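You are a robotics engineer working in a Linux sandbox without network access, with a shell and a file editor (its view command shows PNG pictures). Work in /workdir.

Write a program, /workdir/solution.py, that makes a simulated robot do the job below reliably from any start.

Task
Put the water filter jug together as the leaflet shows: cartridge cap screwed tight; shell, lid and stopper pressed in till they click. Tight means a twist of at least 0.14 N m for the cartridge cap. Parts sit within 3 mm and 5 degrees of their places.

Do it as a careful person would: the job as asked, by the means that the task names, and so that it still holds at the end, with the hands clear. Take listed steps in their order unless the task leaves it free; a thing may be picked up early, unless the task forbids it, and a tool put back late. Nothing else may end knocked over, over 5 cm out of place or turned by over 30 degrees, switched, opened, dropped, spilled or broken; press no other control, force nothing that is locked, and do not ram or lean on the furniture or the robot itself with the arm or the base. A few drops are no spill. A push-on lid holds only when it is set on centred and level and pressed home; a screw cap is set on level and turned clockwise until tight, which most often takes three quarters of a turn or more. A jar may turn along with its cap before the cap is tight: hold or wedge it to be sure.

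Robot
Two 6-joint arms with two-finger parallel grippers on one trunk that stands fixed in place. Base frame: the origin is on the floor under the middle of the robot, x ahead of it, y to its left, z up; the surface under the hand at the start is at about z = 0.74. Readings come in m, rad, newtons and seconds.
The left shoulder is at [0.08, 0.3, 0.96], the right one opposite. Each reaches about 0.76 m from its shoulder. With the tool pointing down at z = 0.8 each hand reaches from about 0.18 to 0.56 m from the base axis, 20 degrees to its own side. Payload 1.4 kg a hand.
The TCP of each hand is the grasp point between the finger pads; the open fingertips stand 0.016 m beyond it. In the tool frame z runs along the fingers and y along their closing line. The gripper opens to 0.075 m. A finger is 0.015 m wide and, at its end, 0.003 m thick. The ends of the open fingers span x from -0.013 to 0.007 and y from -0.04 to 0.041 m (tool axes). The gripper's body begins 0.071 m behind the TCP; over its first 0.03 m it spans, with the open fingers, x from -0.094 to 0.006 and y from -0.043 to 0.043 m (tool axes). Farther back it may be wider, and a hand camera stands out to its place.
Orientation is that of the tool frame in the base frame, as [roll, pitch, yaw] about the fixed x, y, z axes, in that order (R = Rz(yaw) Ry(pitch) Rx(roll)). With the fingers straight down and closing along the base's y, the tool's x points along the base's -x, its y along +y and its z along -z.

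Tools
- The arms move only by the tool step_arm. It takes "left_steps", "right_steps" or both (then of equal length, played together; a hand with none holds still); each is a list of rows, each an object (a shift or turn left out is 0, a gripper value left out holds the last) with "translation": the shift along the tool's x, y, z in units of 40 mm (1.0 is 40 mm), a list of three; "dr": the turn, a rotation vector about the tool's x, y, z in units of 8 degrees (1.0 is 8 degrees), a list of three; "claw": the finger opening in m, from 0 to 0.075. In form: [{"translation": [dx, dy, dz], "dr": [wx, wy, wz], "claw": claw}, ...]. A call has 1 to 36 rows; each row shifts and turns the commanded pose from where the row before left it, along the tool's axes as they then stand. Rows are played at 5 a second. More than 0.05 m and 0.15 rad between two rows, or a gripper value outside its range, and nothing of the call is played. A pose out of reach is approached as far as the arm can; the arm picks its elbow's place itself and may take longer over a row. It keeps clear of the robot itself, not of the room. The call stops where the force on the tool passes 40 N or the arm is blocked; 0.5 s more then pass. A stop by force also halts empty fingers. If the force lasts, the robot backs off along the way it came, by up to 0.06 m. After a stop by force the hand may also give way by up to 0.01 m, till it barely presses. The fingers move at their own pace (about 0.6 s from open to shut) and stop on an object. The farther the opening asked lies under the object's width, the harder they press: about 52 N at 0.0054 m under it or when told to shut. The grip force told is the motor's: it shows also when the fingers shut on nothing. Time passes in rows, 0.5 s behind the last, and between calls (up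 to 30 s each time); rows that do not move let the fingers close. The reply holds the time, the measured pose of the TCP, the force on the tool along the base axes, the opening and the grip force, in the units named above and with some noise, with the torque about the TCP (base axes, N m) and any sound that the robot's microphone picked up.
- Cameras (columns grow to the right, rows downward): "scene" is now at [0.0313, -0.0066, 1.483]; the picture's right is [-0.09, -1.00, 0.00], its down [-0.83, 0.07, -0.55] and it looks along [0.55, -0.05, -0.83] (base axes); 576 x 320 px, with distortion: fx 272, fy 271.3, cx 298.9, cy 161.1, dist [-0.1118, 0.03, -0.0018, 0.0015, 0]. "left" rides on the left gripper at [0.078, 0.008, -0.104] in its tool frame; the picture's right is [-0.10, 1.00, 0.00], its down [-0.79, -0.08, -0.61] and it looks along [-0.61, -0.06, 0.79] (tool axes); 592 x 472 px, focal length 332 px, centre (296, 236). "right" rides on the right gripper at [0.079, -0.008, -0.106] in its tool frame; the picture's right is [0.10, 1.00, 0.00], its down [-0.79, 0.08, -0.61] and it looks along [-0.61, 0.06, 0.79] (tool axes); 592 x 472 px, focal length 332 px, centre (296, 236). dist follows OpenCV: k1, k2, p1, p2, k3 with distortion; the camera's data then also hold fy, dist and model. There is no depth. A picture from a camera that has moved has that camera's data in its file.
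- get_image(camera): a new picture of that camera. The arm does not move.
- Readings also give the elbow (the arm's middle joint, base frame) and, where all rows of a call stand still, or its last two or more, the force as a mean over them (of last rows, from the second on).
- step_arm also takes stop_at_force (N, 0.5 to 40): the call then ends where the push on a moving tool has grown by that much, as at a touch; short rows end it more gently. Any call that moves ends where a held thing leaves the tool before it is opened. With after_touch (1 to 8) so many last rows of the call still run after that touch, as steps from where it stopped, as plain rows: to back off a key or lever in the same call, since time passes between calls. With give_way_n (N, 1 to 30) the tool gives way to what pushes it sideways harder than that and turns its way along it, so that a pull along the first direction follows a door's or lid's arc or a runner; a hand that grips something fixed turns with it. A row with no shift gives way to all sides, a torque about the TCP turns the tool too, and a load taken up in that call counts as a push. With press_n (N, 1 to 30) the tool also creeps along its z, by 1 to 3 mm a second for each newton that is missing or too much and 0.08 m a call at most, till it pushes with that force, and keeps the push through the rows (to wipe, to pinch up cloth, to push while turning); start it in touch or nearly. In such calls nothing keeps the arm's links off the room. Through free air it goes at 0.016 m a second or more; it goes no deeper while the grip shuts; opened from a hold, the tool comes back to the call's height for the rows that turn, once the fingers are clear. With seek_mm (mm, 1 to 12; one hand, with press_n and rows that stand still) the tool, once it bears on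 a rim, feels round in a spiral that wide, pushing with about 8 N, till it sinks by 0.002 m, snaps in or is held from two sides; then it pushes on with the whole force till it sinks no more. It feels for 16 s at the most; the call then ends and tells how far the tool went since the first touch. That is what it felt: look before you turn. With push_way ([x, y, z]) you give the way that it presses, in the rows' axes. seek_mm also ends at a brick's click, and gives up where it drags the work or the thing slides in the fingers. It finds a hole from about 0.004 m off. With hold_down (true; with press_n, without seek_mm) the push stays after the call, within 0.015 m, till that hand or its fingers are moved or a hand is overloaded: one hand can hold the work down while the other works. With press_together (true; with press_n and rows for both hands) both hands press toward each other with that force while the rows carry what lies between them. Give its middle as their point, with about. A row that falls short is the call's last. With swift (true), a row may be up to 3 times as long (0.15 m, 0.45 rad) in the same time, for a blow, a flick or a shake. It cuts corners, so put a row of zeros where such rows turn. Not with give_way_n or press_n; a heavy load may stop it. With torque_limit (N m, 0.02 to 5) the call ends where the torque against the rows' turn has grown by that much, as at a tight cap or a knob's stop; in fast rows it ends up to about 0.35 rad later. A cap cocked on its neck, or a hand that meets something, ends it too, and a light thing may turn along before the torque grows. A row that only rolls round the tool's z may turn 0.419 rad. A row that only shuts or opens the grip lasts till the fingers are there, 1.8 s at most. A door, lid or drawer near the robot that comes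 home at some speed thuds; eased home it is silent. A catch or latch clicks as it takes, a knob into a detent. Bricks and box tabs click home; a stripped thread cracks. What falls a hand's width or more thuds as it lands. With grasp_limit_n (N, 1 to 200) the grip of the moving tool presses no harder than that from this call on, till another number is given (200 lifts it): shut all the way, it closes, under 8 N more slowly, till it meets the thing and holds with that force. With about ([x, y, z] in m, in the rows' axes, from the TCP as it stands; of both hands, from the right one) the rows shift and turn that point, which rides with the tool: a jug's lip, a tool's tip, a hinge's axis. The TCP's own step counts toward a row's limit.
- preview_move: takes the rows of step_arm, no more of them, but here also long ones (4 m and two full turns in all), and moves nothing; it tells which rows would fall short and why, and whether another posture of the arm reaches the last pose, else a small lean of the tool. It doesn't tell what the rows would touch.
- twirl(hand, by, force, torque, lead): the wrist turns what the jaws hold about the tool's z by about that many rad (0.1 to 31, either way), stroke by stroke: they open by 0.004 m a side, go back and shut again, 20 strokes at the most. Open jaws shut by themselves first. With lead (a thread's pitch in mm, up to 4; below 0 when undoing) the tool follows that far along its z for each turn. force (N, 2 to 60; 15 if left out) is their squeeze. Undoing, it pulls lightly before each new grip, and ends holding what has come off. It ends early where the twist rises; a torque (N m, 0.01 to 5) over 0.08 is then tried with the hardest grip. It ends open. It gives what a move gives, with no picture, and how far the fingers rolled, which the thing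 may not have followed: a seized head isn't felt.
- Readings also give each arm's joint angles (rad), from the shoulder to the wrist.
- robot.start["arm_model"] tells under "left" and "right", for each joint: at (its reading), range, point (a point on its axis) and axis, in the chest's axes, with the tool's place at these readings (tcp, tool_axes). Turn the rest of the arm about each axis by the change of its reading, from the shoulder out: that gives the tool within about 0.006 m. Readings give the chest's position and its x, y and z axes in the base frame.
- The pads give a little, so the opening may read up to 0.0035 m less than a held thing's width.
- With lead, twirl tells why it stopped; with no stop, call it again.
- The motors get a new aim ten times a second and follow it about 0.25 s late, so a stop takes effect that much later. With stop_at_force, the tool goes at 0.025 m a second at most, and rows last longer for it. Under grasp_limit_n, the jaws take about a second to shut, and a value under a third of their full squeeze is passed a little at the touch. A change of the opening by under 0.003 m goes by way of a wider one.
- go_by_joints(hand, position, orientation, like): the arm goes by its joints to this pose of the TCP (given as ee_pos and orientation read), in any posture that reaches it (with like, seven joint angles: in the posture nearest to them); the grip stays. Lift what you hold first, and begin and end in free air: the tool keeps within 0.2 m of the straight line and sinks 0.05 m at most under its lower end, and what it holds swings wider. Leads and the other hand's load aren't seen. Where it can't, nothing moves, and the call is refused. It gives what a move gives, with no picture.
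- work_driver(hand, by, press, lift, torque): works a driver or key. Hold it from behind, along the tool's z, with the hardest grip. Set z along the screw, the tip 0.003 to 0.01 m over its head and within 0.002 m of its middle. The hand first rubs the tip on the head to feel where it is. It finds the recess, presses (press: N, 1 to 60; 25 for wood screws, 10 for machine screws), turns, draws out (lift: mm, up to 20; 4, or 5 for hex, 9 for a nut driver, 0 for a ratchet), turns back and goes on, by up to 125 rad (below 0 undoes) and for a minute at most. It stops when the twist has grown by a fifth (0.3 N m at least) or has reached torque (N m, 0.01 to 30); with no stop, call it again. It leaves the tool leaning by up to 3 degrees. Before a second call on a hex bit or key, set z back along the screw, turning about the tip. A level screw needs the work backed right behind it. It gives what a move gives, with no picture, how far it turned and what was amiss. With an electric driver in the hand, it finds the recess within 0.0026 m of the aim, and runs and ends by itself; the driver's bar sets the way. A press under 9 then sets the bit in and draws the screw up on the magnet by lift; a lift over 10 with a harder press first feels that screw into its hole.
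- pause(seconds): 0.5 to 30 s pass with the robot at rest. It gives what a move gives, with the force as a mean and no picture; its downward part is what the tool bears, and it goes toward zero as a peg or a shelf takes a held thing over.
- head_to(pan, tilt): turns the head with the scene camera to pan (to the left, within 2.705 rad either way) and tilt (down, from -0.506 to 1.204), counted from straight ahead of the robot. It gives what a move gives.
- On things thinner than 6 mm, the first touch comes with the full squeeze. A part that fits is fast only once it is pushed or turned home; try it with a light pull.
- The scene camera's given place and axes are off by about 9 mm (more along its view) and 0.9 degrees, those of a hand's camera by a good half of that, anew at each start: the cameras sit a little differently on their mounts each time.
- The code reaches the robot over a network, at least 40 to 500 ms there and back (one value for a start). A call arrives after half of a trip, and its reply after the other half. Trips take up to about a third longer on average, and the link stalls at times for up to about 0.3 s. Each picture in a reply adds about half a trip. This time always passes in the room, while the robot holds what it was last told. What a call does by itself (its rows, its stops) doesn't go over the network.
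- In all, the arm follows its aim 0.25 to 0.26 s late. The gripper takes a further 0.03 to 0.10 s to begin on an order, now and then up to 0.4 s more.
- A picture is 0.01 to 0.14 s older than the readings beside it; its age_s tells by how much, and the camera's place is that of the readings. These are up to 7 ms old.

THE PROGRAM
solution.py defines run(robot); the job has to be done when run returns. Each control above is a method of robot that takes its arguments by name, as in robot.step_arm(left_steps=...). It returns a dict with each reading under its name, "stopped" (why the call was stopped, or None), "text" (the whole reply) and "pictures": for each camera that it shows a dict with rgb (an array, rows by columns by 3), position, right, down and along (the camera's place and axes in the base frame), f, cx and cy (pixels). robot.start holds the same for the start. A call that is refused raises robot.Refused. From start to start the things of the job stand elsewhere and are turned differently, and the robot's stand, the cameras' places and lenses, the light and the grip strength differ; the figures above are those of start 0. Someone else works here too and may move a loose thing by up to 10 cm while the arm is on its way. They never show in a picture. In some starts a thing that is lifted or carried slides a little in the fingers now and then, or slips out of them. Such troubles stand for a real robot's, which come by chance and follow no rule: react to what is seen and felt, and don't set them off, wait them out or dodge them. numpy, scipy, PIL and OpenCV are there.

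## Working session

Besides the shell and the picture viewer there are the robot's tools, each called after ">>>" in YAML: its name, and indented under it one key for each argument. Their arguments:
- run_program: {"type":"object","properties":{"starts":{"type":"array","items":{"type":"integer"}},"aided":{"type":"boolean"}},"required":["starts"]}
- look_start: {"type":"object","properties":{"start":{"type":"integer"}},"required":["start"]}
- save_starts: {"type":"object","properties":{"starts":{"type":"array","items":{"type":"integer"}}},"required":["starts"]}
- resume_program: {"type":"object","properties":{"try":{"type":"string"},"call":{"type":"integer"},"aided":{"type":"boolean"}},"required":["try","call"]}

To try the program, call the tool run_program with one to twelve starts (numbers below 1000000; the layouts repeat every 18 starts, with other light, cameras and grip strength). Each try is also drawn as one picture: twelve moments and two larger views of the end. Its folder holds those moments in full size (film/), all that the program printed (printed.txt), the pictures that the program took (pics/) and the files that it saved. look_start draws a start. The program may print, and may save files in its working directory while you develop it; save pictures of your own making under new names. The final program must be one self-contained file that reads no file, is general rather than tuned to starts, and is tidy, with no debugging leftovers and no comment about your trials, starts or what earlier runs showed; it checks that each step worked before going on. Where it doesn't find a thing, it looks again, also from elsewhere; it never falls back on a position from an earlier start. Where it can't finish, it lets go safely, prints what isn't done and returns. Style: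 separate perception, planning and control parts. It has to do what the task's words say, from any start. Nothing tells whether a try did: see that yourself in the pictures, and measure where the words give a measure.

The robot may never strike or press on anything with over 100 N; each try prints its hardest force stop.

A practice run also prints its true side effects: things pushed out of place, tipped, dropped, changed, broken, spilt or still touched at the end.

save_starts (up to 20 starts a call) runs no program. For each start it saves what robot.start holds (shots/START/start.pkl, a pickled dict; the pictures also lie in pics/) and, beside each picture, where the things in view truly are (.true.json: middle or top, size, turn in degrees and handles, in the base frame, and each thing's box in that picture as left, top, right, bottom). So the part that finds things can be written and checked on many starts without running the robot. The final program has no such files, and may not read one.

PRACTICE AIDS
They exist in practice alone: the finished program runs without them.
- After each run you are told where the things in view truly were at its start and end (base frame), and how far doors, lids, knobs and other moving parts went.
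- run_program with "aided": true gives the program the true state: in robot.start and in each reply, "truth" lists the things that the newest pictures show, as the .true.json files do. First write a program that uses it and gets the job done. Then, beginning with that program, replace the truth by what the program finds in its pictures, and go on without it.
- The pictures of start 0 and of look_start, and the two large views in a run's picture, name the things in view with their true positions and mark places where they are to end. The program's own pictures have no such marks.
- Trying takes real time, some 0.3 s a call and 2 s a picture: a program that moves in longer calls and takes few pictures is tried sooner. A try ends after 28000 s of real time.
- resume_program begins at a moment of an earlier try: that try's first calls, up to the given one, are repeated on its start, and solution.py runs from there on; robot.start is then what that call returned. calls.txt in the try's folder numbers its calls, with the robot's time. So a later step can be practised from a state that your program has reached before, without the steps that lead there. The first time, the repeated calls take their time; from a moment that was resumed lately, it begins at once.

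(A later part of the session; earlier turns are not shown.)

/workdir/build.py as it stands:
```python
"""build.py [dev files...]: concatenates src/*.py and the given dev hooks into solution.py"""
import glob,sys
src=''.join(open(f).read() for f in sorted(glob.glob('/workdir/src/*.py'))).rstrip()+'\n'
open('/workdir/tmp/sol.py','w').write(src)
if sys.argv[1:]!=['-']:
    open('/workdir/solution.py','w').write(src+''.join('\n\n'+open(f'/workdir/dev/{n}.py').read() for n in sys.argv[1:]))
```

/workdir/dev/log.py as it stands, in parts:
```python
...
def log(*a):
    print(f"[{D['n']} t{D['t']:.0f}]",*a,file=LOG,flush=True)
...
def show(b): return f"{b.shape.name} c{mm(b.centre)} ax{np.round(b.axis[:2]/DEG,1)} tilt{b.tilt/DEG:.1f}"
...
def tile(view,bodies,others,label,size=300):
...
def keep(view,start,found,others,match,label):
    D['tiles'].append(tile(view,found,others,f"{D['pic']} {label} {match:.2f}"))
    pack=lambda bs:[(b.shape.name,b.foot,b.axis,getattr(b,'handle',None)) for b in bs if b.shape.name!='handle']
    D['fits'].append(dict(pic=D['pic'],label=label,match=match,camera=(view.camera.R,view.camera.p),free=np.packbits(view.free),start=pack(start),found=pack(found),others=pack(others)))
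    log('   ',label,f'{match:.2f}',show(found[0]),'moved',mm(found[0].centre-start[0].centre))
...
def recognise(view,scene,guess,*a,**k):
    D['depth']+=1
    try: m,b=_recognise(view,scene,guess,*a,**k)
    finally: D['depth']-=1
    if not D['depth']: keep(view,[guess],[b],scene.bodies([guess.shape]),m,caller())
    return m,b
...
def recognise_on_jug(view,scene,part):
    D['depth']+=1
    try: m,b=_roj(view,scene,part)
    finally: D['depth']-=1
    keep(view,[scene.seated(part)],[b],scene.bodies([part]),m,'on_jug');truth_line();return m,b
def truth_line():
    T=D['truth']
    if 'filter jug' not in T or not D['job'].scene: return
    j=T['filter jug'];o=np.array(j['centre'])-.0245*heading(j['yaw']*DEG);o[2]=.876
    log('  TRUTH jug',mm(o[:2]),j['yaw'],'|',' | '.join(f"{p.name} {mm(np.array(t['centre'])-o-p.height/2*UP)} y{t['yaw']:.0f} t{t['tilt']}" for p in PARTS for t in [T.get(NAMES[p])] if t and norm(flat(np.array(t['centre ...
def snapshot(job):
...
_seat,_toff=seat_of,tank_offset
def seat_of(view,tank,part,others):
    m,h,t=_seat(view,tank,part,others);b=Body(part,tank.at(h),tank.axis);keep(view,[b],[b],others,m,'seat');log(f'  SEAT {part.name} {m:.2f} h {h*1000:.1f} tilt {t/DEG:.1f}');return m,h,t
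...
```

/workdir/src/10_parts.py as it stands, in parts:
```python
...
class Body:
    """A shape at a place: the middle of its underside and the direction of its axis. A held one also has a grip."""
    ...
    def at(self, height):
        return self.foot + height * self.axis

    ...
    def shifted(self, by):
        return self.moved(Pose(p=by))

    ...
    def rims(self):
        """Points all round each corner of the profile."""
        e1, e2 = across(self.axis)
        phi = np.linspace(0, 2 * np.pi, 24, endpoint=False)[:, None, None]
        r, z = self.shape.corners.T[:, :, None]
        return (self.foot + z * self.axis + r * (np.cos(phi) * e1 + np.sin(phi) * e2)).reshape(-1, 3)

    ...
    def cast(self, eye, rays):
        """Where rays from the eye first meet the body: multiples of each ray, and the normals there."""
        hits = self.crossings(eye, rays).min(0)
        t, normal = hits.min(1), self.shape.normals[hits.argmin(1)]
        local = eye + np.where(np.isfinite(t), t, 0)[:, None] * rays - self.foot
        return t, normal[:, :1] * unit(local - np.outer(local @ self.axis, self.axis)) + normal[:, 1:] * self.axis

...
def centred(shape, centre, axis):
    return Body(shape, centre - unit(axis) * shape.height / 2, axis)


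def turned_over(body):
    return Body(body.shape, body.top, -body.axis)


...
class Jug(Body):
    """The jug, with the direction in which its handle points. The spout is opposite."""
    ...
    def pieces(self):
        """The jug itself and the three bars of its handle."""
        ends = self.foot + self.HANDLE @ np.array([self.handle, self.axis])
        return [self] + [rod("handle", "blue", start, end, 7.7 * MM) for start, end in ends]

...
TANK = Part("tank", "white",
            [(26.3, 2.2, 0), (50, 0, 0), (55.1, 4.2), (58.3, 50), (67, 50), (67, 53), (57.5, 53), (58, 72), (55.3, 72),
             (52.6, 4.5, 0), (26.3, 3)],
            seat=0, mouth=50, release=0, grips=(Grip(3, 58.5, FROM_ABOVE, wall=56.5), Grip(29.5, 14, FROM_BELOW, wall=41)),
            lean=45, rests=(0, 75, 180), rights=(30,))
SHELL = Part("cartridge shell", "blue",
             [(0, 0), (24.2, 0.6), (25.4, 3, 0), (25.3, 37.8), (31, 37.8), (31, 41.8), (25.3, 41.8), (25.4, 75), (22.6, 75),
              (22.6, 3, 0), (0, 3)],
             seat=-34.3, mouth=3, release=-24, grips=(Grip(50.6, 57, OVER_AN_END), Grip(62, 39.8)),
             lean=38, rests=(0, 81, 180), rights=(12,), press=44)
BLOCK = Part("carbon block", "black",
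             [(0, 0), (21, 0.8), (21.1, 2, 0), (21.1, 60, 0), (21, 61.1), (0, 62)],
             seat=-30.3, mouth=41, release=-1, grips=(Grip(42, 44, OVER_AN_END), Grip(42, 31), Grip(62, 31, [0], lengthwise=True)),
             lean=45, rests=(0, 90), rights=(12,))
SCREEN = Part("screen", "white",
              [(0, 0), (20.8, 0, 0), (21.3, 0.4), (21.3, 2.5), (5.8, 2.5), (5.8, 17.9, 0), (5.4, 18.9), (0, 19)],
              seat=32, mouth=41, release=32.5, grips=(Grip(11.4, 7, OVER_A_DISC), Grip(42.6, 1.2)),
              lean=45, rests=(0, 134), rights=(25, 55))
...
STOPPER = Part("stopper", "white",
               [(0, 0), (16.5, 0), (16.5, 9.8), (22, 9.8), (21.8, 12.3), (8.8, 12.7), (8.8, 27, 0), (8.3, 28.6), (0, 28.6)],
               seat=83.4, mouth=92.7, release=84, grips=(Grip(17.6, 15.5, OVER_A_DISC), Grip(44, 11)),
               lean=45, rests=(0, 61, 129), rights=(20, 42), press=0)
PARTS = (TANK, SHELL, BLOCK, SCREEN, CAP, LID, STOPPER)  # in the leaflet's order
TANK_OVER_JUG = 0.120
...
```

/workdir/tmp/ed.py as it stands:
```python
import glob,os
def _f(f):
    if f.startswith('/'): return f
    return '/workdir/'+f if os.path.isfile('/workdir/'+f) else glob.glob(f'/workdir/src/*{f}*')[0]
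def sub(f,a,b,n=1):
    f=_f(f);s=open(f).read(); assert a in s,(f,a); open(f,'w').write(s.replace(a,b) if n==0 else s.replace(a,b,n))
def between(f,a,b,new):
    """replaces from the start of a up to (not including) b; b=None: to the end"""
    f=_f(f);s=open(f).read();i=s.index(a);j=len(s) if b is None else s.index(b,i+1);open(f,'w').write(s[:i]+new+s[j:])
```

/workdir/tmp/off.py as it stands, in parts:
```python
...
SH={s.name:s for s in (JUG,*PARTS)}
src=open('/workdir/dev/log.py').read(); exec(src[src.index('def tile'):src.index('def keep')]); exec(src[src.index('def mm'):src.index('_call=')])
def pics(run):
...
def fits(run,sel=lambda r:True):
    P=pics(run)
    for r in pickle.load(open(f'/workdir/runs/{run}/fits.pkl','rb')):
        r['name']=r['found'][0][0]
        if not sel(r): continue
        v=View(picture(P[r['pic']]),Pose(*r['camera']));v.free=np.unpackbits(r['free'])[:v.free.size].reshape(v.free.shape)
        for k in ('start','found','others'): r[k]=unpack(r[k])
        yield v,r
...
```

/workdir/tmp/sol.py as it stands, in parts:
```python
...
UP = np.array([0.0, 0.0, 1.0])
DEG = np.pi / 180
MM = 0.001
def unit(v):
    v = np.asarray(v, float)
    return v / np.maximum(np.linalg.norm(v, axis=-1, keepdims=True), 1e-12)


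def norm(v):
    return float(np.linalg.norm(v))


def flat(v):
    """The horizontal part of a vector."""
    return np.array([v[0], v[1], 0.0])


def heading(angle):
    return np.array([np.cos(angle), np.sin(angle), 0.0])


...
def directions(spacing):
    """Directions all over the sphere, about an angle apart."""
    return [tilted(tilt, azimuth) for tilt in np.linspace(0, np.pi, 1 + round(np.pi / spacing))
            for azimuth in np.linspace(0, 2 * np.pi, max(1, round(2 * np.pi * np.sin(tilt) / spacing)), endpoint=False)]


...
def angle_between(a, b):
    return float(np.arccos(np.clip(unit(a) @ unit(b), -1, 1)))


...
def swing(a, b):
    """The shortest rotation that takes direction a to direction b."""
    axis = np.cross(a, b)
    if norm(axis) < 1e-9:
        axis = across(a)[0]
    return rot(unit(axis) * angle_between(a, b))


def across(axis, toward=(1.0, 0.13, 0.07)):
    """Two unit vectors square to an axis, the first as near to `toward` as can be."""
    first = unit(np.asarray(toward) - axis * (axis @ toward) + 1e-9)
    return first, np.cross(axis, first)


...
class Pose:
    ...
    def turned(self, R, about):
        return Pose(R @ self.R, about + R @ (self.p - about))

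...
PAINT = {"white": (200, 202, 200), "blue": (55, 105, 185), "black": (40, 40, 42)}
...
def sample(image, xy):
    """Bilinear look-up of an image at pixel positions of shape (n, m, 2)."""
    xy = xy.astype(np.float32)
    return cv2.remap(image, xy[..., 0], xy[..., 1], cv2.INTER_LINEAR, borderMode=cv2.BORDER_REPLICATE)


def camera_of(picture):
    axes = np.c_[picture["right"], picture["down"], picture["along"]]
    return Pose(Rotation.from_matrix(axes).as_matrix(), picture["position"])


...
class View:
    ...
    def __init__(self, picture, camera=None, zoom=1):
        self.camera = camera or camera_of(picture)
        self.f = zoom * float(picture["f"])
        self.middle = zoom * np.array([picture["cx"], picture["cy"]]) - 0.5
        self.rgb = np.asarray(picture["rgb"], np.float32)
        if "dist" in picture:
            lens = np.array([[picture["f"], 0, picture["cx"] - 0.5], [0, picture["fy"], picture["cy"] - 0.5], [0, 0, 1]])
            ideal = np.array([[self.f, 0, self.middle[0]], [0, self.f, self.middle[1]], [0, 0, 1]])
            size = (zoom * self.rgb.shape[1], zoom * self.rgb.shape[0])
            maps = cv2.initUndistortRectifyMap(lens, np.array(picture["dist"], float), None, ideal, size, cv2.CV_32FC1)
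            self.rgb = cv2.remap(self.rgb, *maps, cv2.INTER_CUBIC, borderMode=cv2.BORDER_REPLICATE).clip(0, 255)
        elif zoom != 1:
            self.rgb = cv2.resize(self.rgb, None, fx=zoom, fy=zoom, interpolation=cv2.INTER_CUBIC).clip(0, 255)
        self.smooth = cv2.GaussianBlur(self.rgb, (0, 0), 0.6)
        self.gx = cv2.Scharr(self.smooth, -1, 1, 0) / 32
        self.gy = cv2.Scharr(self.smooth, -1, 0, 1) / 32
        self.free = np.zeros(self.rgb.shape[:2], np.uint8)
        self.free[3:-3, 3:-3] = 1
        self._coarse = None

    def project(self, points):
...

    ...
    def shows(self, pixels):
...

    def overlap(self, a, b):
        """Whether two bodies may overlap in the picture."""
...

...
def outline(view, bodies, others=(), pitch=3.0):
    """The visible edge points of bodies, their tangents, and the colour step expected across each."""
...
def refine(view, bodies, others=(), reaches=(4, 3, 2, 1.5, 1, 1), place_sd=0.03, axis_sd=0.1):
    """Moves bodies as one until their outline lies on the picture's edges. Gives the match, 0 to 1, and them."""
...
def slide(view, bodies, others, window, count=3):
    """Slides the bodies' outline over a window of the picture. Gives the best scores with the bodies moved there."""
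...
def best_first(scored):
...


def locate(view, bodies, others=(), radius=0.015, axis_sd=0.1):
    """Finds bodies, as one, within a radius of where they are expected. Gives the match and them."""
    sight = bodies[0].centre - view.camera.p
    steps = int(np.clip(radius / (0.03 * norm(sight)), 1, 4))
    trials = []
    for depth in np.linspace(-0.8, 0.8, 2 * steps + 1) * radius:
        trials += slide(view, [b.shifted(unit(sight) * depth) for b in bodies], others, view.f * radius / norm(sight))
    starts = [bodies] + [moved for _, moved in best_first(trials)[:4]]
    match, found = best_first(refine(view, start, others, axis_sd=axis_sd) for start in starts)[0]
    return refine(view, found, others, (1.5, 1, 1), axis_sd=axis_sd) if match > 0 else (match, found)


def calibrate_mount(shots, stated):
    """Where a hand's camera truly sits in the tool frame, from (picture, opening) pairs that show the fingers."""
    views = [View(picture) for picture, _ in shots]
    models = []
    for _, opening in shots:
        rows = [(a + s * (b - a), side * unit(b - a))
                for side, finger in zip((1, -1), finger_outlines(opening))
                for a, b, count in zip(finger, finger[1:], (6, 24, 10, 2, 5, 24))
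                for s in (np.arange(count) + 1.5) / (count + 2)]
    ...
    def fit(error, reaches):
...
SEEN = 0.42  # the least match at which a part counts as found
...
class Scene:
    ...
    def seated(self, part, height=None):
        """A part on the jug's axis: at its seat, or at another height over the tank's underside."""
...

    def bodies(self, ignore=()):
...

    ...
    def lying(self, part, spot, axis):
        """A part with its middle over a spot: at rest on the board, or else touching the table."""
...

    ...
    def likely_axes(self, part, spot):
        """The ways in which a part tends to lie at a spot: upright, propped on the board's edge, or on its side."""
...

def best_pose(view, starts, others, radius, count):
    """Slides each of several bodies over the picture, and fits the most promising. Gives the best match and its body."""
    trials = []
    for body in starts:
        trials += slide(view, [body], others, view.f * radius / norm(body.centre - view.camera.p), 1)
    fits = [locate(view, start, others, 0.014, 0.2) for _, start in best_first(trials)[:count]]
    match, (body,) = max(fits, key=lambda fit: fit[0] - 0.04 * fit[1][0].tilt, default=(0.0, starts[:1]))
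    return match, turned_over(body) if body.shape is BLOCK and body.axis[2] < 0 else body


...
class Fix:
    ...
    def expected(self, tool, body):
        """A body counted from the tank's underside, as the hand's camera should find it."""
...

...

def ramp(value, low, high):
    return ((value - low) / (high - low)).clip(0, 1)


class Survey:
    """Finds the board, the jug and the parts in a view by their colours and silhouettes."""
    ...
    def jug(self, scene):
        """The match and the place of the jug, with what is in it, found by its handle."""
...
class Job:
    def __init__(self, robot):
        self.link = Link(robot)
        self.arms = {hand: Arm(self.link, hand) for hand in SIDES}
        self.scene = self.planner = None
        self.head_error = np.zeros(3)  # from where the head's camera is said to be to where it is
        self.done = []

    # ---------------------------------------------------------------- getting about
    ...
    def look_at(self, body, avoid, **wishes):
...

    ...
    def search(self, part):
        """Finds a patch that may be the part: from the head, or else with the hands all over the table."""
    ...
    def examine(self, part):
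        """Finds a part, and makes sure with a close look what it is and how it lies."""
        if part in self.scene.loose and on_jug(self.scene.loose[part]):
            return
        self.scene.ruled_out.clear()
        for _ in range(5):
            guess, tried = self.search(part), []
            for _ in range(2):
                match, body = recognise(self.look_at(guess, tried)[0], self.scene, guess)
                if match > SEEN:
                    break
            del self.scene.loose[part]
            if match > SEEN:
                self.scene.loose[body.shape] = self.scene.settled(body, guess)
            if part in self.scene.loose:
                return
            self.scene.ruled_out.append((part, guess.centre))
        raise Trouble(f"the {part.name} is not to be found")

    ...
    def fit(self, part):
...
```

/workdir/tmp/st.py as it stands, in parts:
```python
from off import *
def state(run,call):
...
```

```bash
cd /workdir/tmp; python - <<'E'
from ed import *
sub('35_','''def ramp(value, low, high):
    return ((value - low) / (high - low)).clip(0, 1)


''','')
sub('20_','''def camera_of(picture):''','''def ramp(value, low, high):
    return np.clip((value - low) / (high - low), 0, 1)


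def camera_of(picture):''')
between('20_','def locate(view','def calibrate_mount','''def likeness(view, bodies, others):
    """1 if the picture has the first body's colour where that body should show, and down to a half if it hasn't."""
    body, eye = bodies[0], view.camera.p
    middle, rim = view.project(body.centre), view.project(body.rims()[::5])
    pixels = np.vstack([middle + share * (rim - middle) for share in (0.4, 0.85)])
    rays = view.rays(pixels)
    depth = body.cast(eye, rays)[0]
    seen = view.shows(pixels) & np.isfinite(depth)
    for other in (*bodies[1:], *others):
        if other.shape.colour in PAINT and view.overlap(body, other):
            seen &= other.cast(eye, rays)[0] > depth
    if seen.sum() < 5:
        return 1.0
    colours = sample(view.smooth, pixels[None, seen])[0] + 10
    blueness, light = np.median(colours[:, 2] / colours[:, 0]), np.median(colours.mean(1)) / view.brightness
    alike = {"white": ramp(blueness, 0.62, 0.76) * ramp(blueness, 1.7, 1.35) * ramp(light, 0.4, 0.6),
             "blue": ramp(blueness, 1.0, 1.25), "black": ramp(light, 1.2, 0.9)}
    return 0.5 + 0.5 * float(alike.get(body.shape.colour, 1))


def locate(view, bodies, others=(), radius=0.015, axis_sd=0.1):
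    """Finds bodies, as one, within a radius of where they are expected. Gives the match and them."""
    def ranked(fits):
        return best_first((score * likeness(view, moved, others), moved) for score, moved in fits)

    sight = bodies[0].centre - view.camera.p
    steps = int(np.clip(radius / (0.03 * norm(sight)), 1, 4))
    trials = []
    for depth in np.linspace(-0.8, 0.8, 2 * steps + 1) * radius:
        trials += slide(view, [b.shifted(unit(sight) * depth) for b in bodies], others, view.f * radius / norm(sight))
    starts = [bodies] + [moved for _, moved in ranked(trials)[:4]]
    _, found = ranked(refine(view, start, others, axis_sd=axis_sd) for start in starts)[0]
    return ranked([refine(view, found, others, (1.5, 1, 1), axis_sd=axis_sd)])[0]


''')
sub('20_','''        self.gx = cv2''','''        self.brightness = np.median(self.rgb[::8, ::8].mean(2)) + 10
        self.gx = cv2''')
E
cd ..; python build.py -; cd tmp; cat > a5.py <<'E'
from off import *
ims=[]
for v,r in fits('013_start50',lambda r:r['pic'] in(212,255,287) and r['label']=='take'):
    m,f=locate(v,r['start'],r['others'],.03);print(r['pic'],m,show(f[0]),'start',show(r['start'][0]))
    im=(255*(v.rgb[:,:,::-1]/255)**.7).astype(np.uint8).copy()
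    for b,c in((r['start'],(0,0,255)),(f,(0,255,0))):
        for p in v.project(outline(v,b,r['others'])[0]): cv2.circle(im,tuple(p.astype(int)),0,c,-1)
    ims.append(im[::-1,::-1][100:,100:500])
cv2.imwrite('v1.png',np.hstack(ims))
low=[]
for run in sorted(os.listdir('../runs')):
    if run[:3] not in('013',): continue
    for v,r in fits(run,lambda r:r['label'] not in('seat','offset') and r['match']>.35):
        l=likeness(v,r['found'],r['others'])
        if l<.97: low.append(f"{run[-2:]} {r['pic']} {r['label']} {r['name']} {l:.2f}")
print(low)
E
OMP_NUM_THREADS=1 python a5.py
```

```text
212 0.7045277156101377 screen c[ 208.4 -135.1  765.4] ax[-26.5   4.1] tilt27.9 start screen c[ 217.  -113.6  758.1] ax[-26.8  -1.8] tilt27.9
255 0.6918115347469784 screen c[ 212.2 -133.1  767.1] ax[-26.6   3.7] tilt28.0 start screen c[ 213.7 -118.5  758.2] ax[-26.9  -2. ] tilt28.1
287 0.5752111460257039 screen c[ 212.  -133.4  766.3] ax[-26.9   3.8] tilt28.3 start screen c[ 211.6 -133.3  766.5] ax[-26.2   4. ] tilt27.5
['43 112 check_held cartridge shell 0.67', '50 83 check_held cartridge shell 0.78', '50 212 take screen 0.51', '50 214 take screen 0.56', '50 255 take screen 0.50', '50 257 take screen 0.53', '50 294 check_held screen 0.56', '50 297 check_held screen 0.52']
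```

View /workdir/tmp/v1.png

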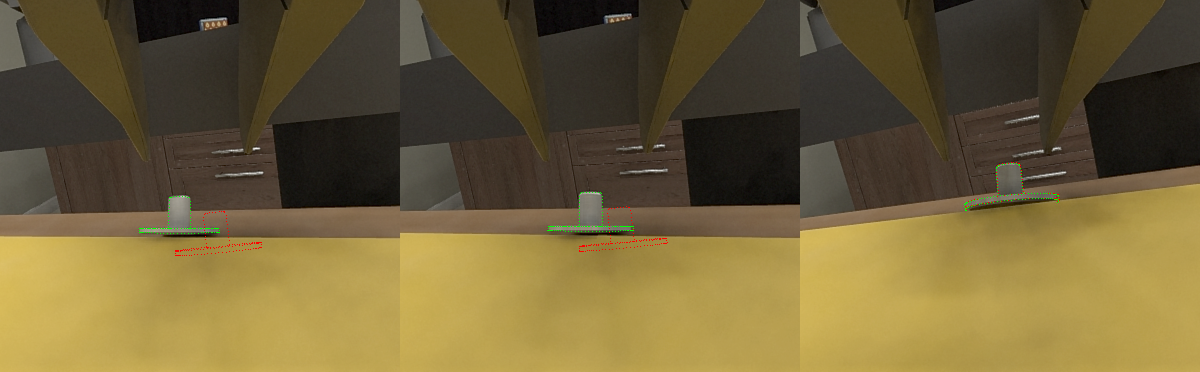

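```bash
cd /workdir/tmp; python - <<'E'
from ed import *
sub('20_','''        return best_first((score * likeness(view, moved, others), moved) for score, moved in fits)''','''        return best_first((score * (likeness(view, moved, others) if radius > 0.01 else 1), moved) for score, moved in fits)''')
between('30_','def best_pose(','def seat_of','''def fits_from(view, starts, others, radius, count):
    """Slides each of several bodies over the picture, and fits the most promising. Gives their matches and them."""
    trials = []
    for body in starts:
        for score, (moved,) in slide(view, [body], others, view.f * radius / norm(body.centre - view.camera.p), 1):
            trials.append((merit(view, score * likeness(view, [moved], others), moved, others), moved))
    fits = [locate(view, [start], others, 0.014, 0.2) for _, start in best_first(trials)[:count]]
    return [(match, turned_over(body) if body.shape is BLOCK and body.axis[2] < 0 else body) for match, (body,) in fits]


def merit(view, match, body, others):
    """How much of the picture a body explains: a plain outline may match as well as a rich one, but tells less."""
    return (match - 0.25 - 0.03 * body.tilt) * len(outline(view, [body], others)[0])


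def most_telling(view, fits, others):
    return max(fits, key=lambda fit: (fit[0] > SEEN, merit(view, *fit, others)), default=(0.0, None))


def recognise(view, scene, guess, radius=0.035):
    """Finds what lies where a part is thought to be: that part or one like it in a likely way, or else that part
    in any way. Gives the match and the body."""
    others, fits = scene.bodies([guess.shape]), []
    for part in PARTS:
        if part.colour == guess.shape.colour and abs(part.radius - guess.shape.radius) < 0.01 and part not in scene.inserted:
            starts = [scene.lying(part, guess.centre, axis) for axis in [guess.axis] + scene.likely_axes(part, guess.centre)]
            for upright, count in ((True, 2), (False, 4)):
                fits += fits_from(view, [body for body in starts if (body.tilt < 55 * DEG) == upright], others, radius, count)
    if most_telling(view, fits, others)[0] < SEEN + 0.1:
        starts = [scene.lying(guess.shape, guess.centre, axis).shifted(rise * UP)
                  for axis in directions(18 * DEG) for rise in (0, 0.02)]
        fits += fits_from(view, starts, scene.bodies(scene.loose), radius, 10)
    return most_telling(view, fits, others)


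def recognise_on_jug(view, scene, part):
    """Finds a part that lies in any way on the jug or in it. Gives the match and the body."""
    stack = [scene.seated(other) for other in scene.inserted] or scene.jug.pieces()
    match, (host, *_) = locate(view, stack, (), 0.03, 0.06)
    if match > 0.2:
        view.camera = view.camera.turned(swing(host.axis, UP), host.foot).shifted(stack[0].foot - host.foot)
    low, high = scene.seated(part).centre, scene.seated(part, max(part.mouth, TANK.height) + 0.01).centre
    centres, fits = np.linspace(low, high, 2 + int(norm(high - low) / 0.018)), []
    for axes in ([UP], directions(22 * DEG)):
        fits += fits_from(view, [centred(part, centre, axis) for centre in centres for axis in axes], stack, 0.05, 6)
    return most_telling(view, fits, stack)


''')
sub('dev/log.py',"    if not D['depth']: keep(view,[guess],[b],","    if not D['depth'] and b: keep(view,[guess],[b],")
sub('dev/log.py',"    keep(view,[scene.seated(part)],[b],scene","    keep(view,[scene.seated(part)],[b or scene.seated(part)],scene")
E
cd ..; python build.py -; cd tmp; cat > a6.py <<'E'
from st import *
out=[];mt=sol.most_telling;L={}
def spy(view,fs,others):
    L['f']=[(m,b.shape.name,b.foot,b.axis,len(outline(view,[b],others)[0])) for m,b in fs];return mt(view,fs,others)
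sol.most_telling=spy
runs=[r for r in sorted(os.listdir('../runs')) if r[:3]=='013'][int(sys.argv[1])::2]
for run in runs:
    for v,r in fits(run,lambda r:r['label']=='examine'):
        s,st=state(run,r['pic']);s.loose={b.shape:b for b in r['others'] if b.shape in PARTS and b.shape not in s.inserted};t0=time.time()
        m,b=recognise(v,s,r['start'][0]);o=r['found'][0]
        out.append((run,r['pic'],L['f']))
        same=lambda a,c:a.shape is c.shape and (angle_between(a.axis,c.axis)<.2 or (a.shape is BLOCK and angle_between(a.axis,-c.axis)<.2))
        sc=sorted(((f[0]-.25-.03*Body(SH[f[1]],f[2],f[3]).tilt)*f[4],i) for i,f in enumerate(L['f']))[::-1]
        rival=next(((x,L['f'][i]) for x,i in sc if not same(Body(SH[L['f'][i][1]],*L['f'][i][2:4]),b)),None)
        ratio=rival[0]/sc[0][0] if rival else 0
        if not same(o,b) or ratio>.8: print(run[-2:],r['pic'],f'{o.shape.name[-6:]} {o.tilt/DEG:.0f} {r["match"]:.2f} -> {b.shape.name[-6:]} {b.tilt/DEG:.0f} {m:.2f} rival {rival[1][1][-6:]} {np.arccos(rival[1][3][2])/DEG:.0f} {rival[1][0]:.2f} ratio {ratio:.2f} {time.time()-t0:.0f}s',flush=True)
pickle.dump(out,open(f'rec{sys.argv[1]}.pkl','wb'));print(len(out))
E
export OMP_NUM_THREADS=1; python a6.py 0 > c1.txt & python a6.py 1 > c2.txt; wait; cat c1.txt c2.txt
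```

```text
40 197 screen 129 0.84 -> topper 3 0.70 rival screen 1 0.60 ratio 0.72 2s
40 221 screen 128 0.84 -> topper 3 0.69 rival screen 1 0.59 ratio 0.72 3s
40 232 screen 129 0.84 -> topper 2 0.69 rival screen 1 0.61 ratio 0.74 3s
40 243 screen 130 0.84 -> topper 2 0.70 rival screen 1 0.60 ratio 0.72 3s
40 254 screen 127 0.83 -> topper 1 0.69 rival screen 1 0.60 ratio 0.72 3s
40 267 screen 128 0.84 -> topper 2 0.68 rival screen 1 0.60 ratio 0.75 3s
43 305 screen 47 0.53 -> topper 48 0.46 rival screen 47 0.53 ratio 0.98 4s
45 317 screen 131 0.86 -> screen 1 0.76 rival screen 131 0.86 ratio 0.69 2s
45 330 screen 129 0.86 -> screen 1 0.76 rival screen 130 0.86 ratio 0.71 2s
50 236 screen 108 0.66 -> screen 28 0.60 rival screen 108 0.66 ratio 0.78 2s
56
47 213 screen 133 0.85 -> screen 5 0.74 rival screen 133 0.85 ratio 0.73 2s
47 233 screen 130 0.84 -> screen 4 0.73 rival screen 130 0.84 ratio 0.73 2s
47 251 screen 129 0.84 -> screen 4 0.73 rival screen 129 0.84 ratio 0.71 2s
52
```

```bash
cd /workdir/tmp; cat > a7.py <<'E'
from off import *
def mottling(view,body):
    e1,e2=across(body.axis);turn=np.linspace(0,6*np.pi,120)[:,None]
    h=body.shape.corners[np.argmax(body.shape.corners[:,0]),1]+2.3*MM
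    px=view.project(body.at(h)+np.linspace(.011,.018,120)[:,None]*(np.cos(turn)*e1+np.sin(turn)*e2))
    g=sample(view.smooth,px[None])[0].mean(1)
    return np.percentile(np.abs(np.diff(g)),70)/g.mean(),angle_between(body.axis,view.camera.p-body.centre)/DEG
R={'screen':[],'stopper':[]}
for run in sorted(os.listdir('../runs')):
    if run[:3] not in('013','010','009'): continue
    for v,r in fits(run,lambda r:r['label'] in('examine','take') and r['name'] in R and r['match']>.4):
        if r['found'][0].tilt<1: R[r['name']].append((*np.round(mottling(v,r['found'][0]),3).tolist(),run[-2:],r['pic']))
print(sorted(R['screen'])[:14]);print(sorted(R['stopper'])[-6:],len(R['screen']),len(R['stopper']))
E
OMP_NUM_THREADS=1 python a7.py
```

```text
[(0.039, 92.633, '50', 284), (0.05, 91.527, '43', 305), (0.05, 92.129, '50', 255), (0.051, 92.091, '50', 212), (0.068, 92.472, '37', 209), (0.075, 90.189, '43', 307), (0.077, 98.34, '37', 211), (0.081, 92.572, '50', 214), (0.085, 99.419, '43', 309), (0.086, 70.297, '19', 220), (0.1, 99.218, '50', 287), (0.113, 92.459, '50', 257), (0.124, 77.409, '19', 222), (0.124, 81.172, '19', 224)]
[(0.038, 54.449, '42', 609), (0.042, 47.936, '50', 578), (0.043, 50.114, '38', 565), (0.049, 53.346, '44', 580), (0.049, 58.762, '44', 582), (0.054, 52.845, 't0', 493)] 73 34
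```

```bash
cd /workdir/tmp; python - <<'E'
from ed import *
between('30_','def merit(','def most_telling','''def mistaken(view, body):
    """Whether the screen's disc shows no holes, or the stopper's shows some."""
    if body.shape not in (SCREEN, STOPPER) or angle_between(body.axis, view.camera.p - body.centre) > 65 * DEG:
        return False
    (e1, e2), (turn, radius) = across(body.axis), np.linspace((0, 0.011), (6 * np.pi, 0.018), 120).T[:, :, None]
    level = body.shape.corners[body.shape.corners[:, 0] > 0.02, 1].max()
    grey = sample(view.smooth, view.project(body.at(level) + radius * (np.cos(turn) * e1 + np.sin(turn) * e2))[None])[0].mean(1)
    return (np.percentile(np.abs(np.diff(grey)), 70) > 0.07 * grey.mean()) != (body.shape is SCREEN)


def merit(view, match, body, others):
    """How much of the picture a body explains: a plain outline may match as well as a rich one, but tells less."""
    return (match - 0.33 - 0.03 * body.tilt - 0.1 * mistaken(view, body)) * len(outline(view, [body], others)[0])


''')
sub('30_','''            trials.append((merit(view, score * likeness(view, [moved], others), moved, others), moved))''','''            trials.append((score * likeness(view, [moved], others), moved))''')
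sub('70_','''            guess, tried = self.search(part), []
            for _ in range(2):
                match, body = recognise(self.look_at(guess, tried)[0], self.scene, guess)''','''            guess = self.search(part)
            for _ in range(2):
                match, body = recognise(self.look_at(guess, self.viewpoints[part])[0], self.scene, guess)''')
sub('70_','''        self.done = []
''','''        self.viewpoints = {part: [] for part in PARTS}  # from where each part has been looked for
        self.done = []
''')
E
cd ..; python build.py -; cd tmp; export OMP_NUM_THREADS=1; python a6.py 0 > c1.txt & python a6.py 1 > c2.txt; wait; cat c1.txt c2.txt | grep -vE "^(40 2|47 2[35])"
python - <<'E'
import re,glob,numpy as np
L=[]
for f in glob.glob('/workdir/runs/013*/moves.txt'):
    for l in open(f):
        w=l.split()
        if w[3]=='2':
            lag=np.array(re.search(r'lag \[(.*?)\]',l).group(1).split(),float);L.append((round(float(np.linalg.norm(lag)),1),f.split('/')[3][-2:],w[0]))
print(len(L),np.percentile([x[0] for x in L],[50,90,97]));print([x for x in sorted(L) if 9<x[0]<16])
E
```

```text
40 197 screen 129 0.84 -> topper 3 0.70 rival screen 1 0.60 ratio 0.72 2s
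43 305 screen 47 0.53 -> screen 47 0.53 rival topper 48 0.46 ratio 1.00 3s
45 317 screen 131 0.86 -> screen 1 0.76 rival screen 131 0.86 ratio 0.69 2s
45 330 screen 129 0.86 -> screen 1 0.76 rival screen 130 0.86 ratio 0.71 2s
50 236 screen 108 0.66 -> screen 28 0.60 rival screen 108 0.66 ratio 0.78 2s
56
47 213 screen 133 0.85 -> screen 5 0.74 rival screen 133 0.85 ratio 0.73 2s
52
1286 [2.6   5.5   8.345]
[(9.1, '37', '449'), (9.1, '43', '577'), (9.7, '43', '395'), (9.7, '44', '467'), (10.3, '44', '47'), (10.5, '37', '295'), (10.5, '44', '466'), (10.6, '37', '448'), (10.7, '44', '49'), (10.7, '47', '260'), (12.7, '44', '48'), (12.9, '47', '261'), (14.3, '47', '264'), (14.4, '44', '517'), (15.0, '47', '262')]
```

```bash
cd /workdir; ./mv_ 013_start44 470 480; grep -E "^47[4-8] " runs/013_start44/moves.txt | sed -E 's/.* q /q /; s/ +/ /g'; ./lg 013_start44 330 520 "TRUTH" | cut -c1-60 | awk '{k=$5 $6 $7} k!=p{print} {p=k}' | tr '\n' ';' | sed 's/TRUTH jug//g; s/| tank[^;]*//g'; ./lg 013_start44 330 520 "twist|screw|clasp" | head -8
```

```text
470 t853.2 r 2 p [492.3 -10.3 933.8] lag [4.8 4.7 4.6] [1.1 -1.5 0.1] F [-1 -1.8 -0.3] T [3 1 1] w68.6 dq [2 -5 -1 -27 2 -2]
471 t854.5 r 2 p [491.8 -9.4 933.2] lag [4.8 4.6 4.4] [1 -1.4 0.1] F [0 -0.9 0.7] T [-2 -1 1] w68.6 dq [2 -2 -6 -22 2 -1]
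472 t856.6 r 2 p [492.1 -9 932.7] lag [4.5 4.2 4.9] [0.7 -1.4 0.1] F [0.6 0.3 2 ] T [-5 12 4] w57.9 dq [3 0 -14 -14 -2 -1]
473 t858.0 r 2 p [492.1 -9 932.7] lag [4.5 4.2 4.9] [0.7 -1.4 0.1] F [0.8 1.5 1.1] T [-4 10 0] w57.9 dq [3 0 -14 -14 -2 -1]
474 t860.8 r 9 p [487.4 -14.2 921.5] lag [-52.8 -44 -93.1] [-14.3 17 -0.2] F [-2.5 -1.7 21.6] T [37 -6 1] w57.9 dq [-1 164 64 157 -61 6]
475 t862.2 r 4 p [490 -9.3 934.6] lag [-70 -51.8 -108.1] [-20.1 18.8 -19.4] F [-6 -3.5 -4 ] T [11 -5 1] w57.9 dq [26 114 206 75 -195 -336]
476 t863.3 r 1 p [489.4 -10.4 932.7] lag [0.6 1.1 1.9] [0.4 -0.3 0.1] F [-4.9 -3.8 -2.2] T [15 -7 2] w57.9 dq [0 -5 3 -7 4 1]
477 t864.5 r 1 p [489.4 -10.3 932.7] lag [0.6 1 1.9] [0.4 -0.3 0.1] F [-5.4 -2.7 -1.2] T [13 -9 3] w57.9 dq [0 -5 3 -7 4 1]
478 t866.1 r 2 p [489 -10.8 929.7] lag [1 1.5 4.9] [1.1 -1.1 0.2] F [-1.3 -0.3 0.1] T [5 -4 1] w68.9 dq [-1 -24 28 -29 8 3]
479 t867.3 r 1 p [489 -10.8 929.6] lag [0 0 0.1] [0 0 0.] F [-0.7 -1 -0.8] T [1 -1 5] w68.9 dq [0 0 -1 0 0 0]
480 t868.5 r 1 p [489 -10.8 929.6] lag [0 0 0.1] [0 0 0.] F [-1.6 0.4 -0.7] T [3 -2 4] w68.9 dq [0 0 -1 0 0 0]
q [30.9 47.6 51.2 61.5 17.3 35.2] dq [ -1 164 64 157 -61 6]
q [30.9 45.6 52.5 59.3 18.2 34.6] dq [ 26 114 206 75 -195 -336]
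q [30.9 45.8 52.3 59.7 18. 34.5] dq [ 0 -5 3 -7 4 1]
q [31. 45.8 52.3 59.7 18. 34.5] dq [ 0 -5 3 -7 4 1]
q [31. 46.9 50.9 61. 17.8 34.5] dq [ -1 -24 28 -29 8 3]
[335 t616]  [487 -0.7] -83.0 ;[350 t643]  [488 -0.7] -83.0 ;[412 t754]  [488 0.3] -83.0 ;[449 t817]  [488.4 0.4] -84.0 ;[468 t849]  [491.1 1.5] -88.0 ;[487 t888]  [487.9 2.4] -85.0 ;[505 t921]  [488.9 2.4] -85.0 ;[519 t943]  [488.1 2.5] -88.0 ;[330 t607] twist 19:9 19:1 19:8
[333 t612] clasp right cap c[2 0 14.9] ax[-28.6 -0 ] tilt150.0 
[344 t632] twist 19:10 19:12 19:11
[347 t637] clasp right cap c[2 0 14.9] ax[-28.6 -0 ] tilt150.0 
[362 t663] twist 19:8 19:11 19:6
[365 t668] clasp right cap c[2 0 14.9] ax[-28.6 -0 ] tilt150.0 
[377 t690] twist 19:7 19:9 19:12
[380 t695] clasp right cap c[2 0 14.9] ax[-28.6 -0 ] tilt150.0 
```

```bash
cd /workdir; cat runs/0*/log.txt | grep TEXT | sed 's/.*TEXT //' | sort | uniq -c | cut -c1-100; for r in runs/013*; do grep -E "bear_down steps|\] press" $r/log.txt | sed -E 's/.*steps //; s/ clicked True//' | tr '\n' ' '; echo -n "| "; done; echo; for r in runs/013*; do grep -E "\] (insert|centre_tank|screw|fetch (lid|stopper|cartridge shell|carbon))|TRUTH" $r/log.txt | python3 -c "
import sys,re
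last=None;out=[]
for l in sys.stdin:
    m=re.search(r'tank \[(.*?)\]',l)
    if 'TRUTH' in l:
        if m: last=[round(float(x)) for x in m.group(1).split()[:2]]
    elif last and ('fetch' in l or 'centre' in l):
        t=f'{l.split()[-1][:4]} {last[0]},{last[1]}'
        if not out or t!=out[-1]: out.append(t)
print('$r'[-2:],'before:',' '.join(out),'end',last)"; done; ./mv_ 013_start45 668 700 | cut -c1-100 | awk 'NR<9||NR>24'
```

```text
     11 heard: pop
     49 heard: snap
[111 t157] press cartridge shell 0 8 0 | [157 t265] press cartridge shell 0 7 0 | [104 t146] press cartridge shell 0 | [158 t268] press cartridge shell 0 8 0 | [204 t288] press cartridge shell 0 7 0 | [120 t208] press cartridge shell 0 6 0 | [142 t197] press cartridge shell 0 7 0 | [116 t159] press cartridge shell 0 7 0 | [139 t200] press cartridge shell 0 8 0 | [109 t150] press cartridge shell 0 7 0 | 
37 before: shel 0,-2 bloc 0,0 lid 4,-1 stop 3,-1 cent 4,-2 end [-1, 0]
38 before: shel -3,0 bloc -2,0 lid 1,0 stop 0,0 cent 0,0 end [0, 0]
40 before: shel 1,0 bloc 1,0 end [1, 0]
42 before: shel -2,4 bloc -2,4 lid -1,0 stop -1,0 cent -1,-1 end [-1, -1]
43 before: shel 0,0 bloc 1,0 lid -1,0 stop -1,0 cent -1,0 cent 1,0 end [1, 0]
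44 before: shel -4,1 bloc -3,-1 lid -2,-2 stop -2,-2 cent -2,-2 end [1, 0]
45 before: shel 0,0 bloc 0,0 lid 3,-1 stop 3,-1 cent 3,-1 end [1, 1]
47 before: shel 1,0 bloc 0,0 lid 0,-2 stop 0,-2 cent 0,-2 end [1, 0]
50 before: shel 1,-2 bloc 1,-2 lid 3,-2 stop 3,-2 cent 3,-2 end [0, 0]
51 before: shel -2,2 bloc -3,0 lid 1,-2 stop 1,-2 cent 1,-2 end [-3, 0]
668 t1127.8 l 4 p [441.4 134 995.5] lag [-0.7 0.1 0.6] [0 -0.3 -0.2] F [6.3 -2.1 2.3] T [-2 8 -11] w
670 t1129.4 l 2 p [441.2 134.1 995.3] lag [-1.4 -0.6 2 ] [0 -0.3 -0.1] F [1.2 -0.3 -0.3] T [-5 1 -1]
671 t1130.3 l 2 p [440.5 133.4 996.8] lag [-1.4 -0.5 1.8] [0.1 -0.1 0 ] F [1.6 -0.6 0.5] T [-1 -1 -2
672 t1131.5 l 2 p [440.2 133.2 997.2] lag [-1.1 -0.3 1.4] [0.2 -0.1 0.1] F [1.5 0 0.4] T [3 2 -2] w1
673 t1132.5 l 2 p [440.2 133.2 997.2] lag [-1.1 -0.3 1.4] [0.2 -0.1 0.1] F [0.7 0.3 0.1] T [1 3 -3] 
674 t1133.2 l 1 p [440.6 134.5 997.3] lag [-1.8 0.5 1.3] [0.3 0.1 -0 ] F [3.2 -2 1.2] T [2 3 0] w16.
675 t1134.0 l 1 p [440.1 135.3 998.7] lag [-2 1 -0.1] [0.4 0.3 -0.1] F [4.9 -3.4 2.6] T [0 6 2] w16.
676 t1134.8 l 1 p [440.5 135.5 998.2] lag [-2.6 1.5 0.4] [0.4 0.4 -0 ] F [2.1 -1.4 1.5] T [-1 6 0] w
697 t1170.2 l 2 p [440.3 135 995 ] lag [-0.1 -0.2 1.1] [0.2 -0.4 -0.2] F [2.2 -1 0.2] T [0 2 3] w16.
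698 t1171.0 l 1 p [440.1 135.5 995.1] lag [-1.4 0.2 1 ] [0.2 -0.2 -0.2] F [1.4 -1.5 1 ] T [0 5 1] w1
699 t1171.8 l 1 p [439.3 135.6 995.9] lag [-2.1 0.6 0.2] [0.3 0 -0.3] F [5.7 -3.6 2.4] T [5 8 3] w16
700 t1172.5 l 1 p [438.8 135.3 995.7] lag [-2.5 1.4 0.4] [0.3 0.1 -0.2] F [1.7 -1.1 0.1] T [7 13 0] 
```

```bash
cd /workdir/tmp; grep -B30 "heard: pop" ../runs/0*/log.txt | grep -E "clasp|insert|screw" | awk '{print $3,$5}' | sort | uniq -c; cat > a8.py <<'E'
from off import *
import re
def data():
    for run in sorted(os.listdir('../runs')):
        if run[:3] not in('013','010','009'): continue
        T={}
        for l in open(f'../runs/{run}/log.txt'):
            m=re.search(r'TRUTH.*?tank \[(.*?)\]',l)
            if m: T[int(l[1:].split()[0])]=np.array(m.group(1).split(),float)*MM
        for v,r in fits(run,lambda r:r['label']=='offset' and r['match']>.35):
            if r['pic'] in T: yield run,v,r,flat(T[r['pic']])
def est(v,stack,handle,sd):
    tank=stack[0];jug=Jug(tank.at(-TANK_OVER_JUG),tank.axis,handle)
    starts=[jug]+[jug.shifted(3*MM*heading(a)) for a in np.arange(4)*np.pi/2]
    m,(jug,)=best_first(refine(v,[s],stack,(2,1.5,1,1),(0.005,0.005,1e-5),sd) for s in starts)[0]
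    return m,flat(tank.at(TANK.mouth)-jug.top),jug
if __name__=='__main__':
  R=[];seen=set()
  for run,v,r,t in data():
    stack=r['others'];s=unit(flat(stack[0].foot-v.camera.p));a=np.cross(UP,s);key=(run,s[1]>0)
    if key in seen: continue
    seen.add(key);row=[]
    for sd in (1e-3,.02):
        m,o,j=est(v,stack,r['found'][0].handle,sd);row+=[(o-t)@a*1000,(o-t)@s*1000]
    R.append([s[1]>0,*row,(j.axis-stack[0].axis)@a/DEG,(j.axis-stack[0].axis)@s/DEG])
  R=np.array(R)
  for side in (0,1): A=R[R[:,0]==side][:,1:];print(len(A),'mean',A.mean(0),'sd',A.std(0),'max',np.abs(A).max(0))
E
OMP_NUM_THREADS=1 python a8.py
```

```text
      8 clasp stopper
      4 screw 
9 mean [ 0.1 -2.   0.2 -2.3  0.   0.2] sd [1.3 2.9 1.4 2.6 0.4 0.2] max [2.6 5.5 2.8 5.6 1.1 0.6]
9 mean [ 0.1 -1.6  0.3 -1.6 -0.2 -0. ] sd [1.1 3.2 1.3 3.2 0.2 0.2] max [2.3 5.9 2.5 5.5 0.6 0.3]
```

```bash
cd /workdir/tmp; for f in $(grep -l "heard: pop" ../runs/0*/log.txt); do echo -n "$f: "; grep -E "\] (screw|centre_tank|insert|press)|heard" $f | awk '{printf "%s ", ($3=="TEXT")?$5:$3}' ; echo; done; cat > a9.py <<'E'
from a8 import *
rows=[];seen=set()
for run,v,r,t in data():
    stack=r['others'];s=unit(flat(stack[0].foot-v.camera.p));a=np.cross(UP,s);key=(run,s[1]>0)
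    if key in seen: continue
    seen.add(key);m,o,j=est(v,stack,r['found'][0].handle,1e-3);rows.append((abs((o-t)@a),run,v,stack,j,(o-t)@a*1000,(o-t)@s*1000,r['pic']))
rows.sort(key=lambda r:-r[0]);print([(r[1][-2:],r[7],round(float(r[5]),1),round(float(r[6]),1)) for r in rows])
ims=[tile(v,[j]+stack,[],f'{run[-2:]} {ea:.1f} {es:.1f}',640) for _,run,v,stack,j,ea,es,_ in rows[:2]]
cv2.imwrite('v1.png',np.hstack(ims))
E
OMP_NUM_THREADS=1 python a9.py
```

```text
../runs/009_start10/log.txt: insert insert press snap insert insert insert screw pop 
../runs/009_start12/log.txt: insert insert press snap insert insert insert screw pop 
../runs/009_start3/log.txt: insert insert press snap insert insert insert screw pop snap pop 
../runs/009_start5/log.txt: insert insert press snap insert insert insert screw pop 
../runs/013_start37/log.txt: insert insert press snap insert insert insert screw insert snap insert snap centre_tank pop snap 
../runs/013_start43/log.txt: insert insert press snap insert insert insert screw insert snap insert snap centre_tank pop snap pop snap centre_tank 
../runs/013_start45/log.txt: insert insert press snap insert insert insert screw insert snap insert snap centre_tank pop snap pop snap 
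../runs/013_start50/log.txt: insert insert press snap insert insert insert screw insert snap insert snap centre_tank pop 
[('45', 660, -2.6, 2.2), ('51', 561, -2.3, 0.4), ('37', 552, 1.7, -4.6), ('50', 606, 1.5, -2.0), ('47', 650, -1.5, -5.5), ('44', 617, 1.3, 5.9), ('43', 654, 1.2, -4.4), ('51', 558, 0.9, -3.1), ('43', 657, 0.9, 1.0), ('45', 663, 0.8, -4.3), ('38', 605, -0.7, -4.0), ('44', 614, 0.5, 3.6), ('42', 652, -0.5, -3.3), ('50', 609, -0.4, -3.4), ('38', 602, 0.4, -1.9), ('42', 649, 0.4, -4.2), ('47', 653, 0.2, -1.6), ('37', 549, -0.0, -2.4)]
```

View /workdir/tmp/v1.png

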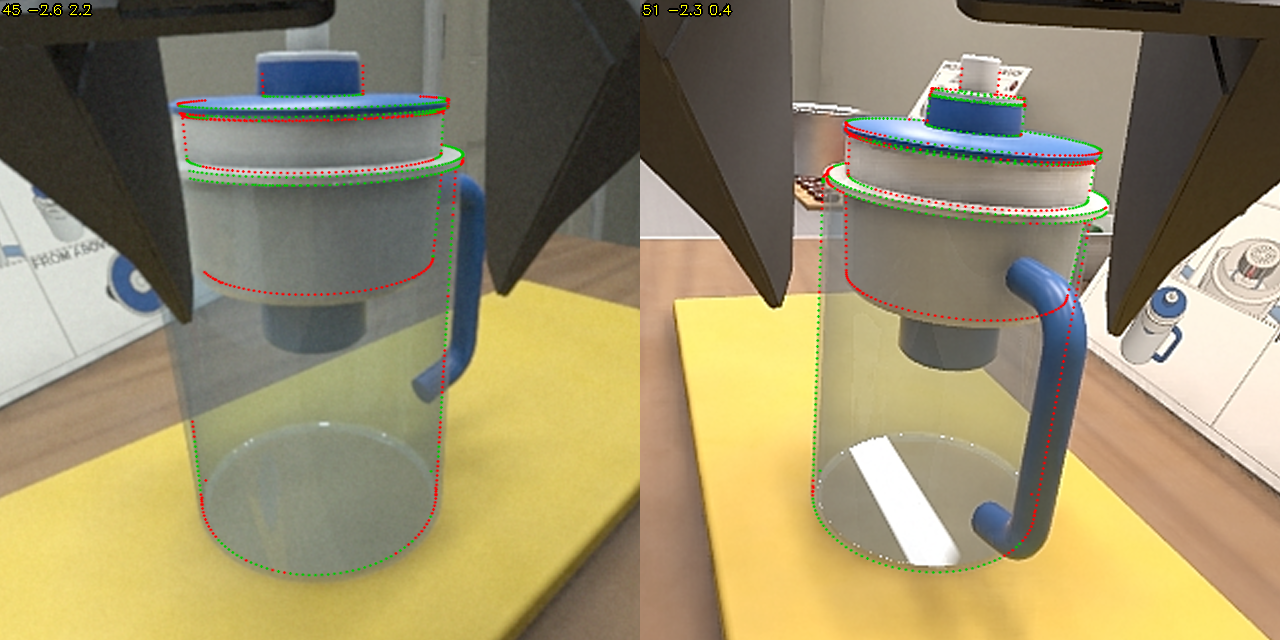

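```bash
cd /workdir/tmp; cat > a9.py <<'E'
from a8 import *
def polish(v,stack):
    sight=unit(flat(stack[0].foot-v.camera.p))
    starts=[[b.shifted(d*sight+h*UP) for b in stack] for d in (-.008,0,.008) for h in (-.003,0,.003)]
    return best_first(refine(v,s,(),(6,4,3,2,1.5,1,1)) for s in starts)[0]
if __name__=='__main__':
  rows=[];seen=set()
  for run,v,r,t in data():
    stack=r['others'];s=unit(flat(stack[0].foot-v.camera.p));a=np.cross(UP,s);key=(run,s[1]>0)
    if key in seen: continue
    seen.add(key);stack=stack+[Body(SHELL,stack[0].at(SHELL.seat),stack[0].axis)]
    m0=refine(v,stack,(),(1,))[0];m1,stack=polish(v,stack)
    m,o,j=est(v,stack,r['found'][0].handle,1e-3);rows.append((abs((o-t)@a),run,v,stack,j,(o-t)@a*1000,(o-t)@s*1000,f'{m0:.2f}>{m1:.2f}'))
  print([(r[1][-2:],r[7],round(float(r[5]),1),round(float(r[6]),1)) for r in rows])
  rows.sort(key=lambda r:-r[0])
  ims=[tile(v,stack,[],f'{run[-2:]} {ea:.1f} {es:.1f}',600) for _,run,v,stack,j,ea,es,_ in (rows[0],rows[-1])]
  cv2.imwrite('v1.png',np.hstack(ims))
E
OMP_NUM_THREADS=1 python a9.py
```

```text
[('37', '0.54>0.55', -0.3, -0.8), ('37', '0.53>0.55', 1.7, -2.4), ('38', '0.58>0.59', 0.2, -0.3), ('38', '0.49>0.53', 1.3, -1.8), ('42', '0.45>0.45', -0.2, -1.8), ('42', '0.53>0.54', -0.3, -1.9), ('43', '0.48>0.48', 1.2, -3.2), ('43', '0.50>0.50', 0.6, -1.2), ('44', '0.47>0.48', 0.9, -2.2), ('44', '0.42>0.46', -0.5, -1.6), ('45', '0.44>0.45', 0.4, -0.6), ('45', '0.51>0.52', -0.6, -1.0), ('47', '0.58>0.59', -1.4, -4.9), ('47', '0.56>0.58', 0.0, 0.2), ('50', '0.60>0.60', 1.9, -0.8), ('50', '0.48>0.49', -0.9, 0.6), ('51', '0.49>0.51', -1.6, 0.2), ('51', '0.53>0.53', 0.9, -1.8)]
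```

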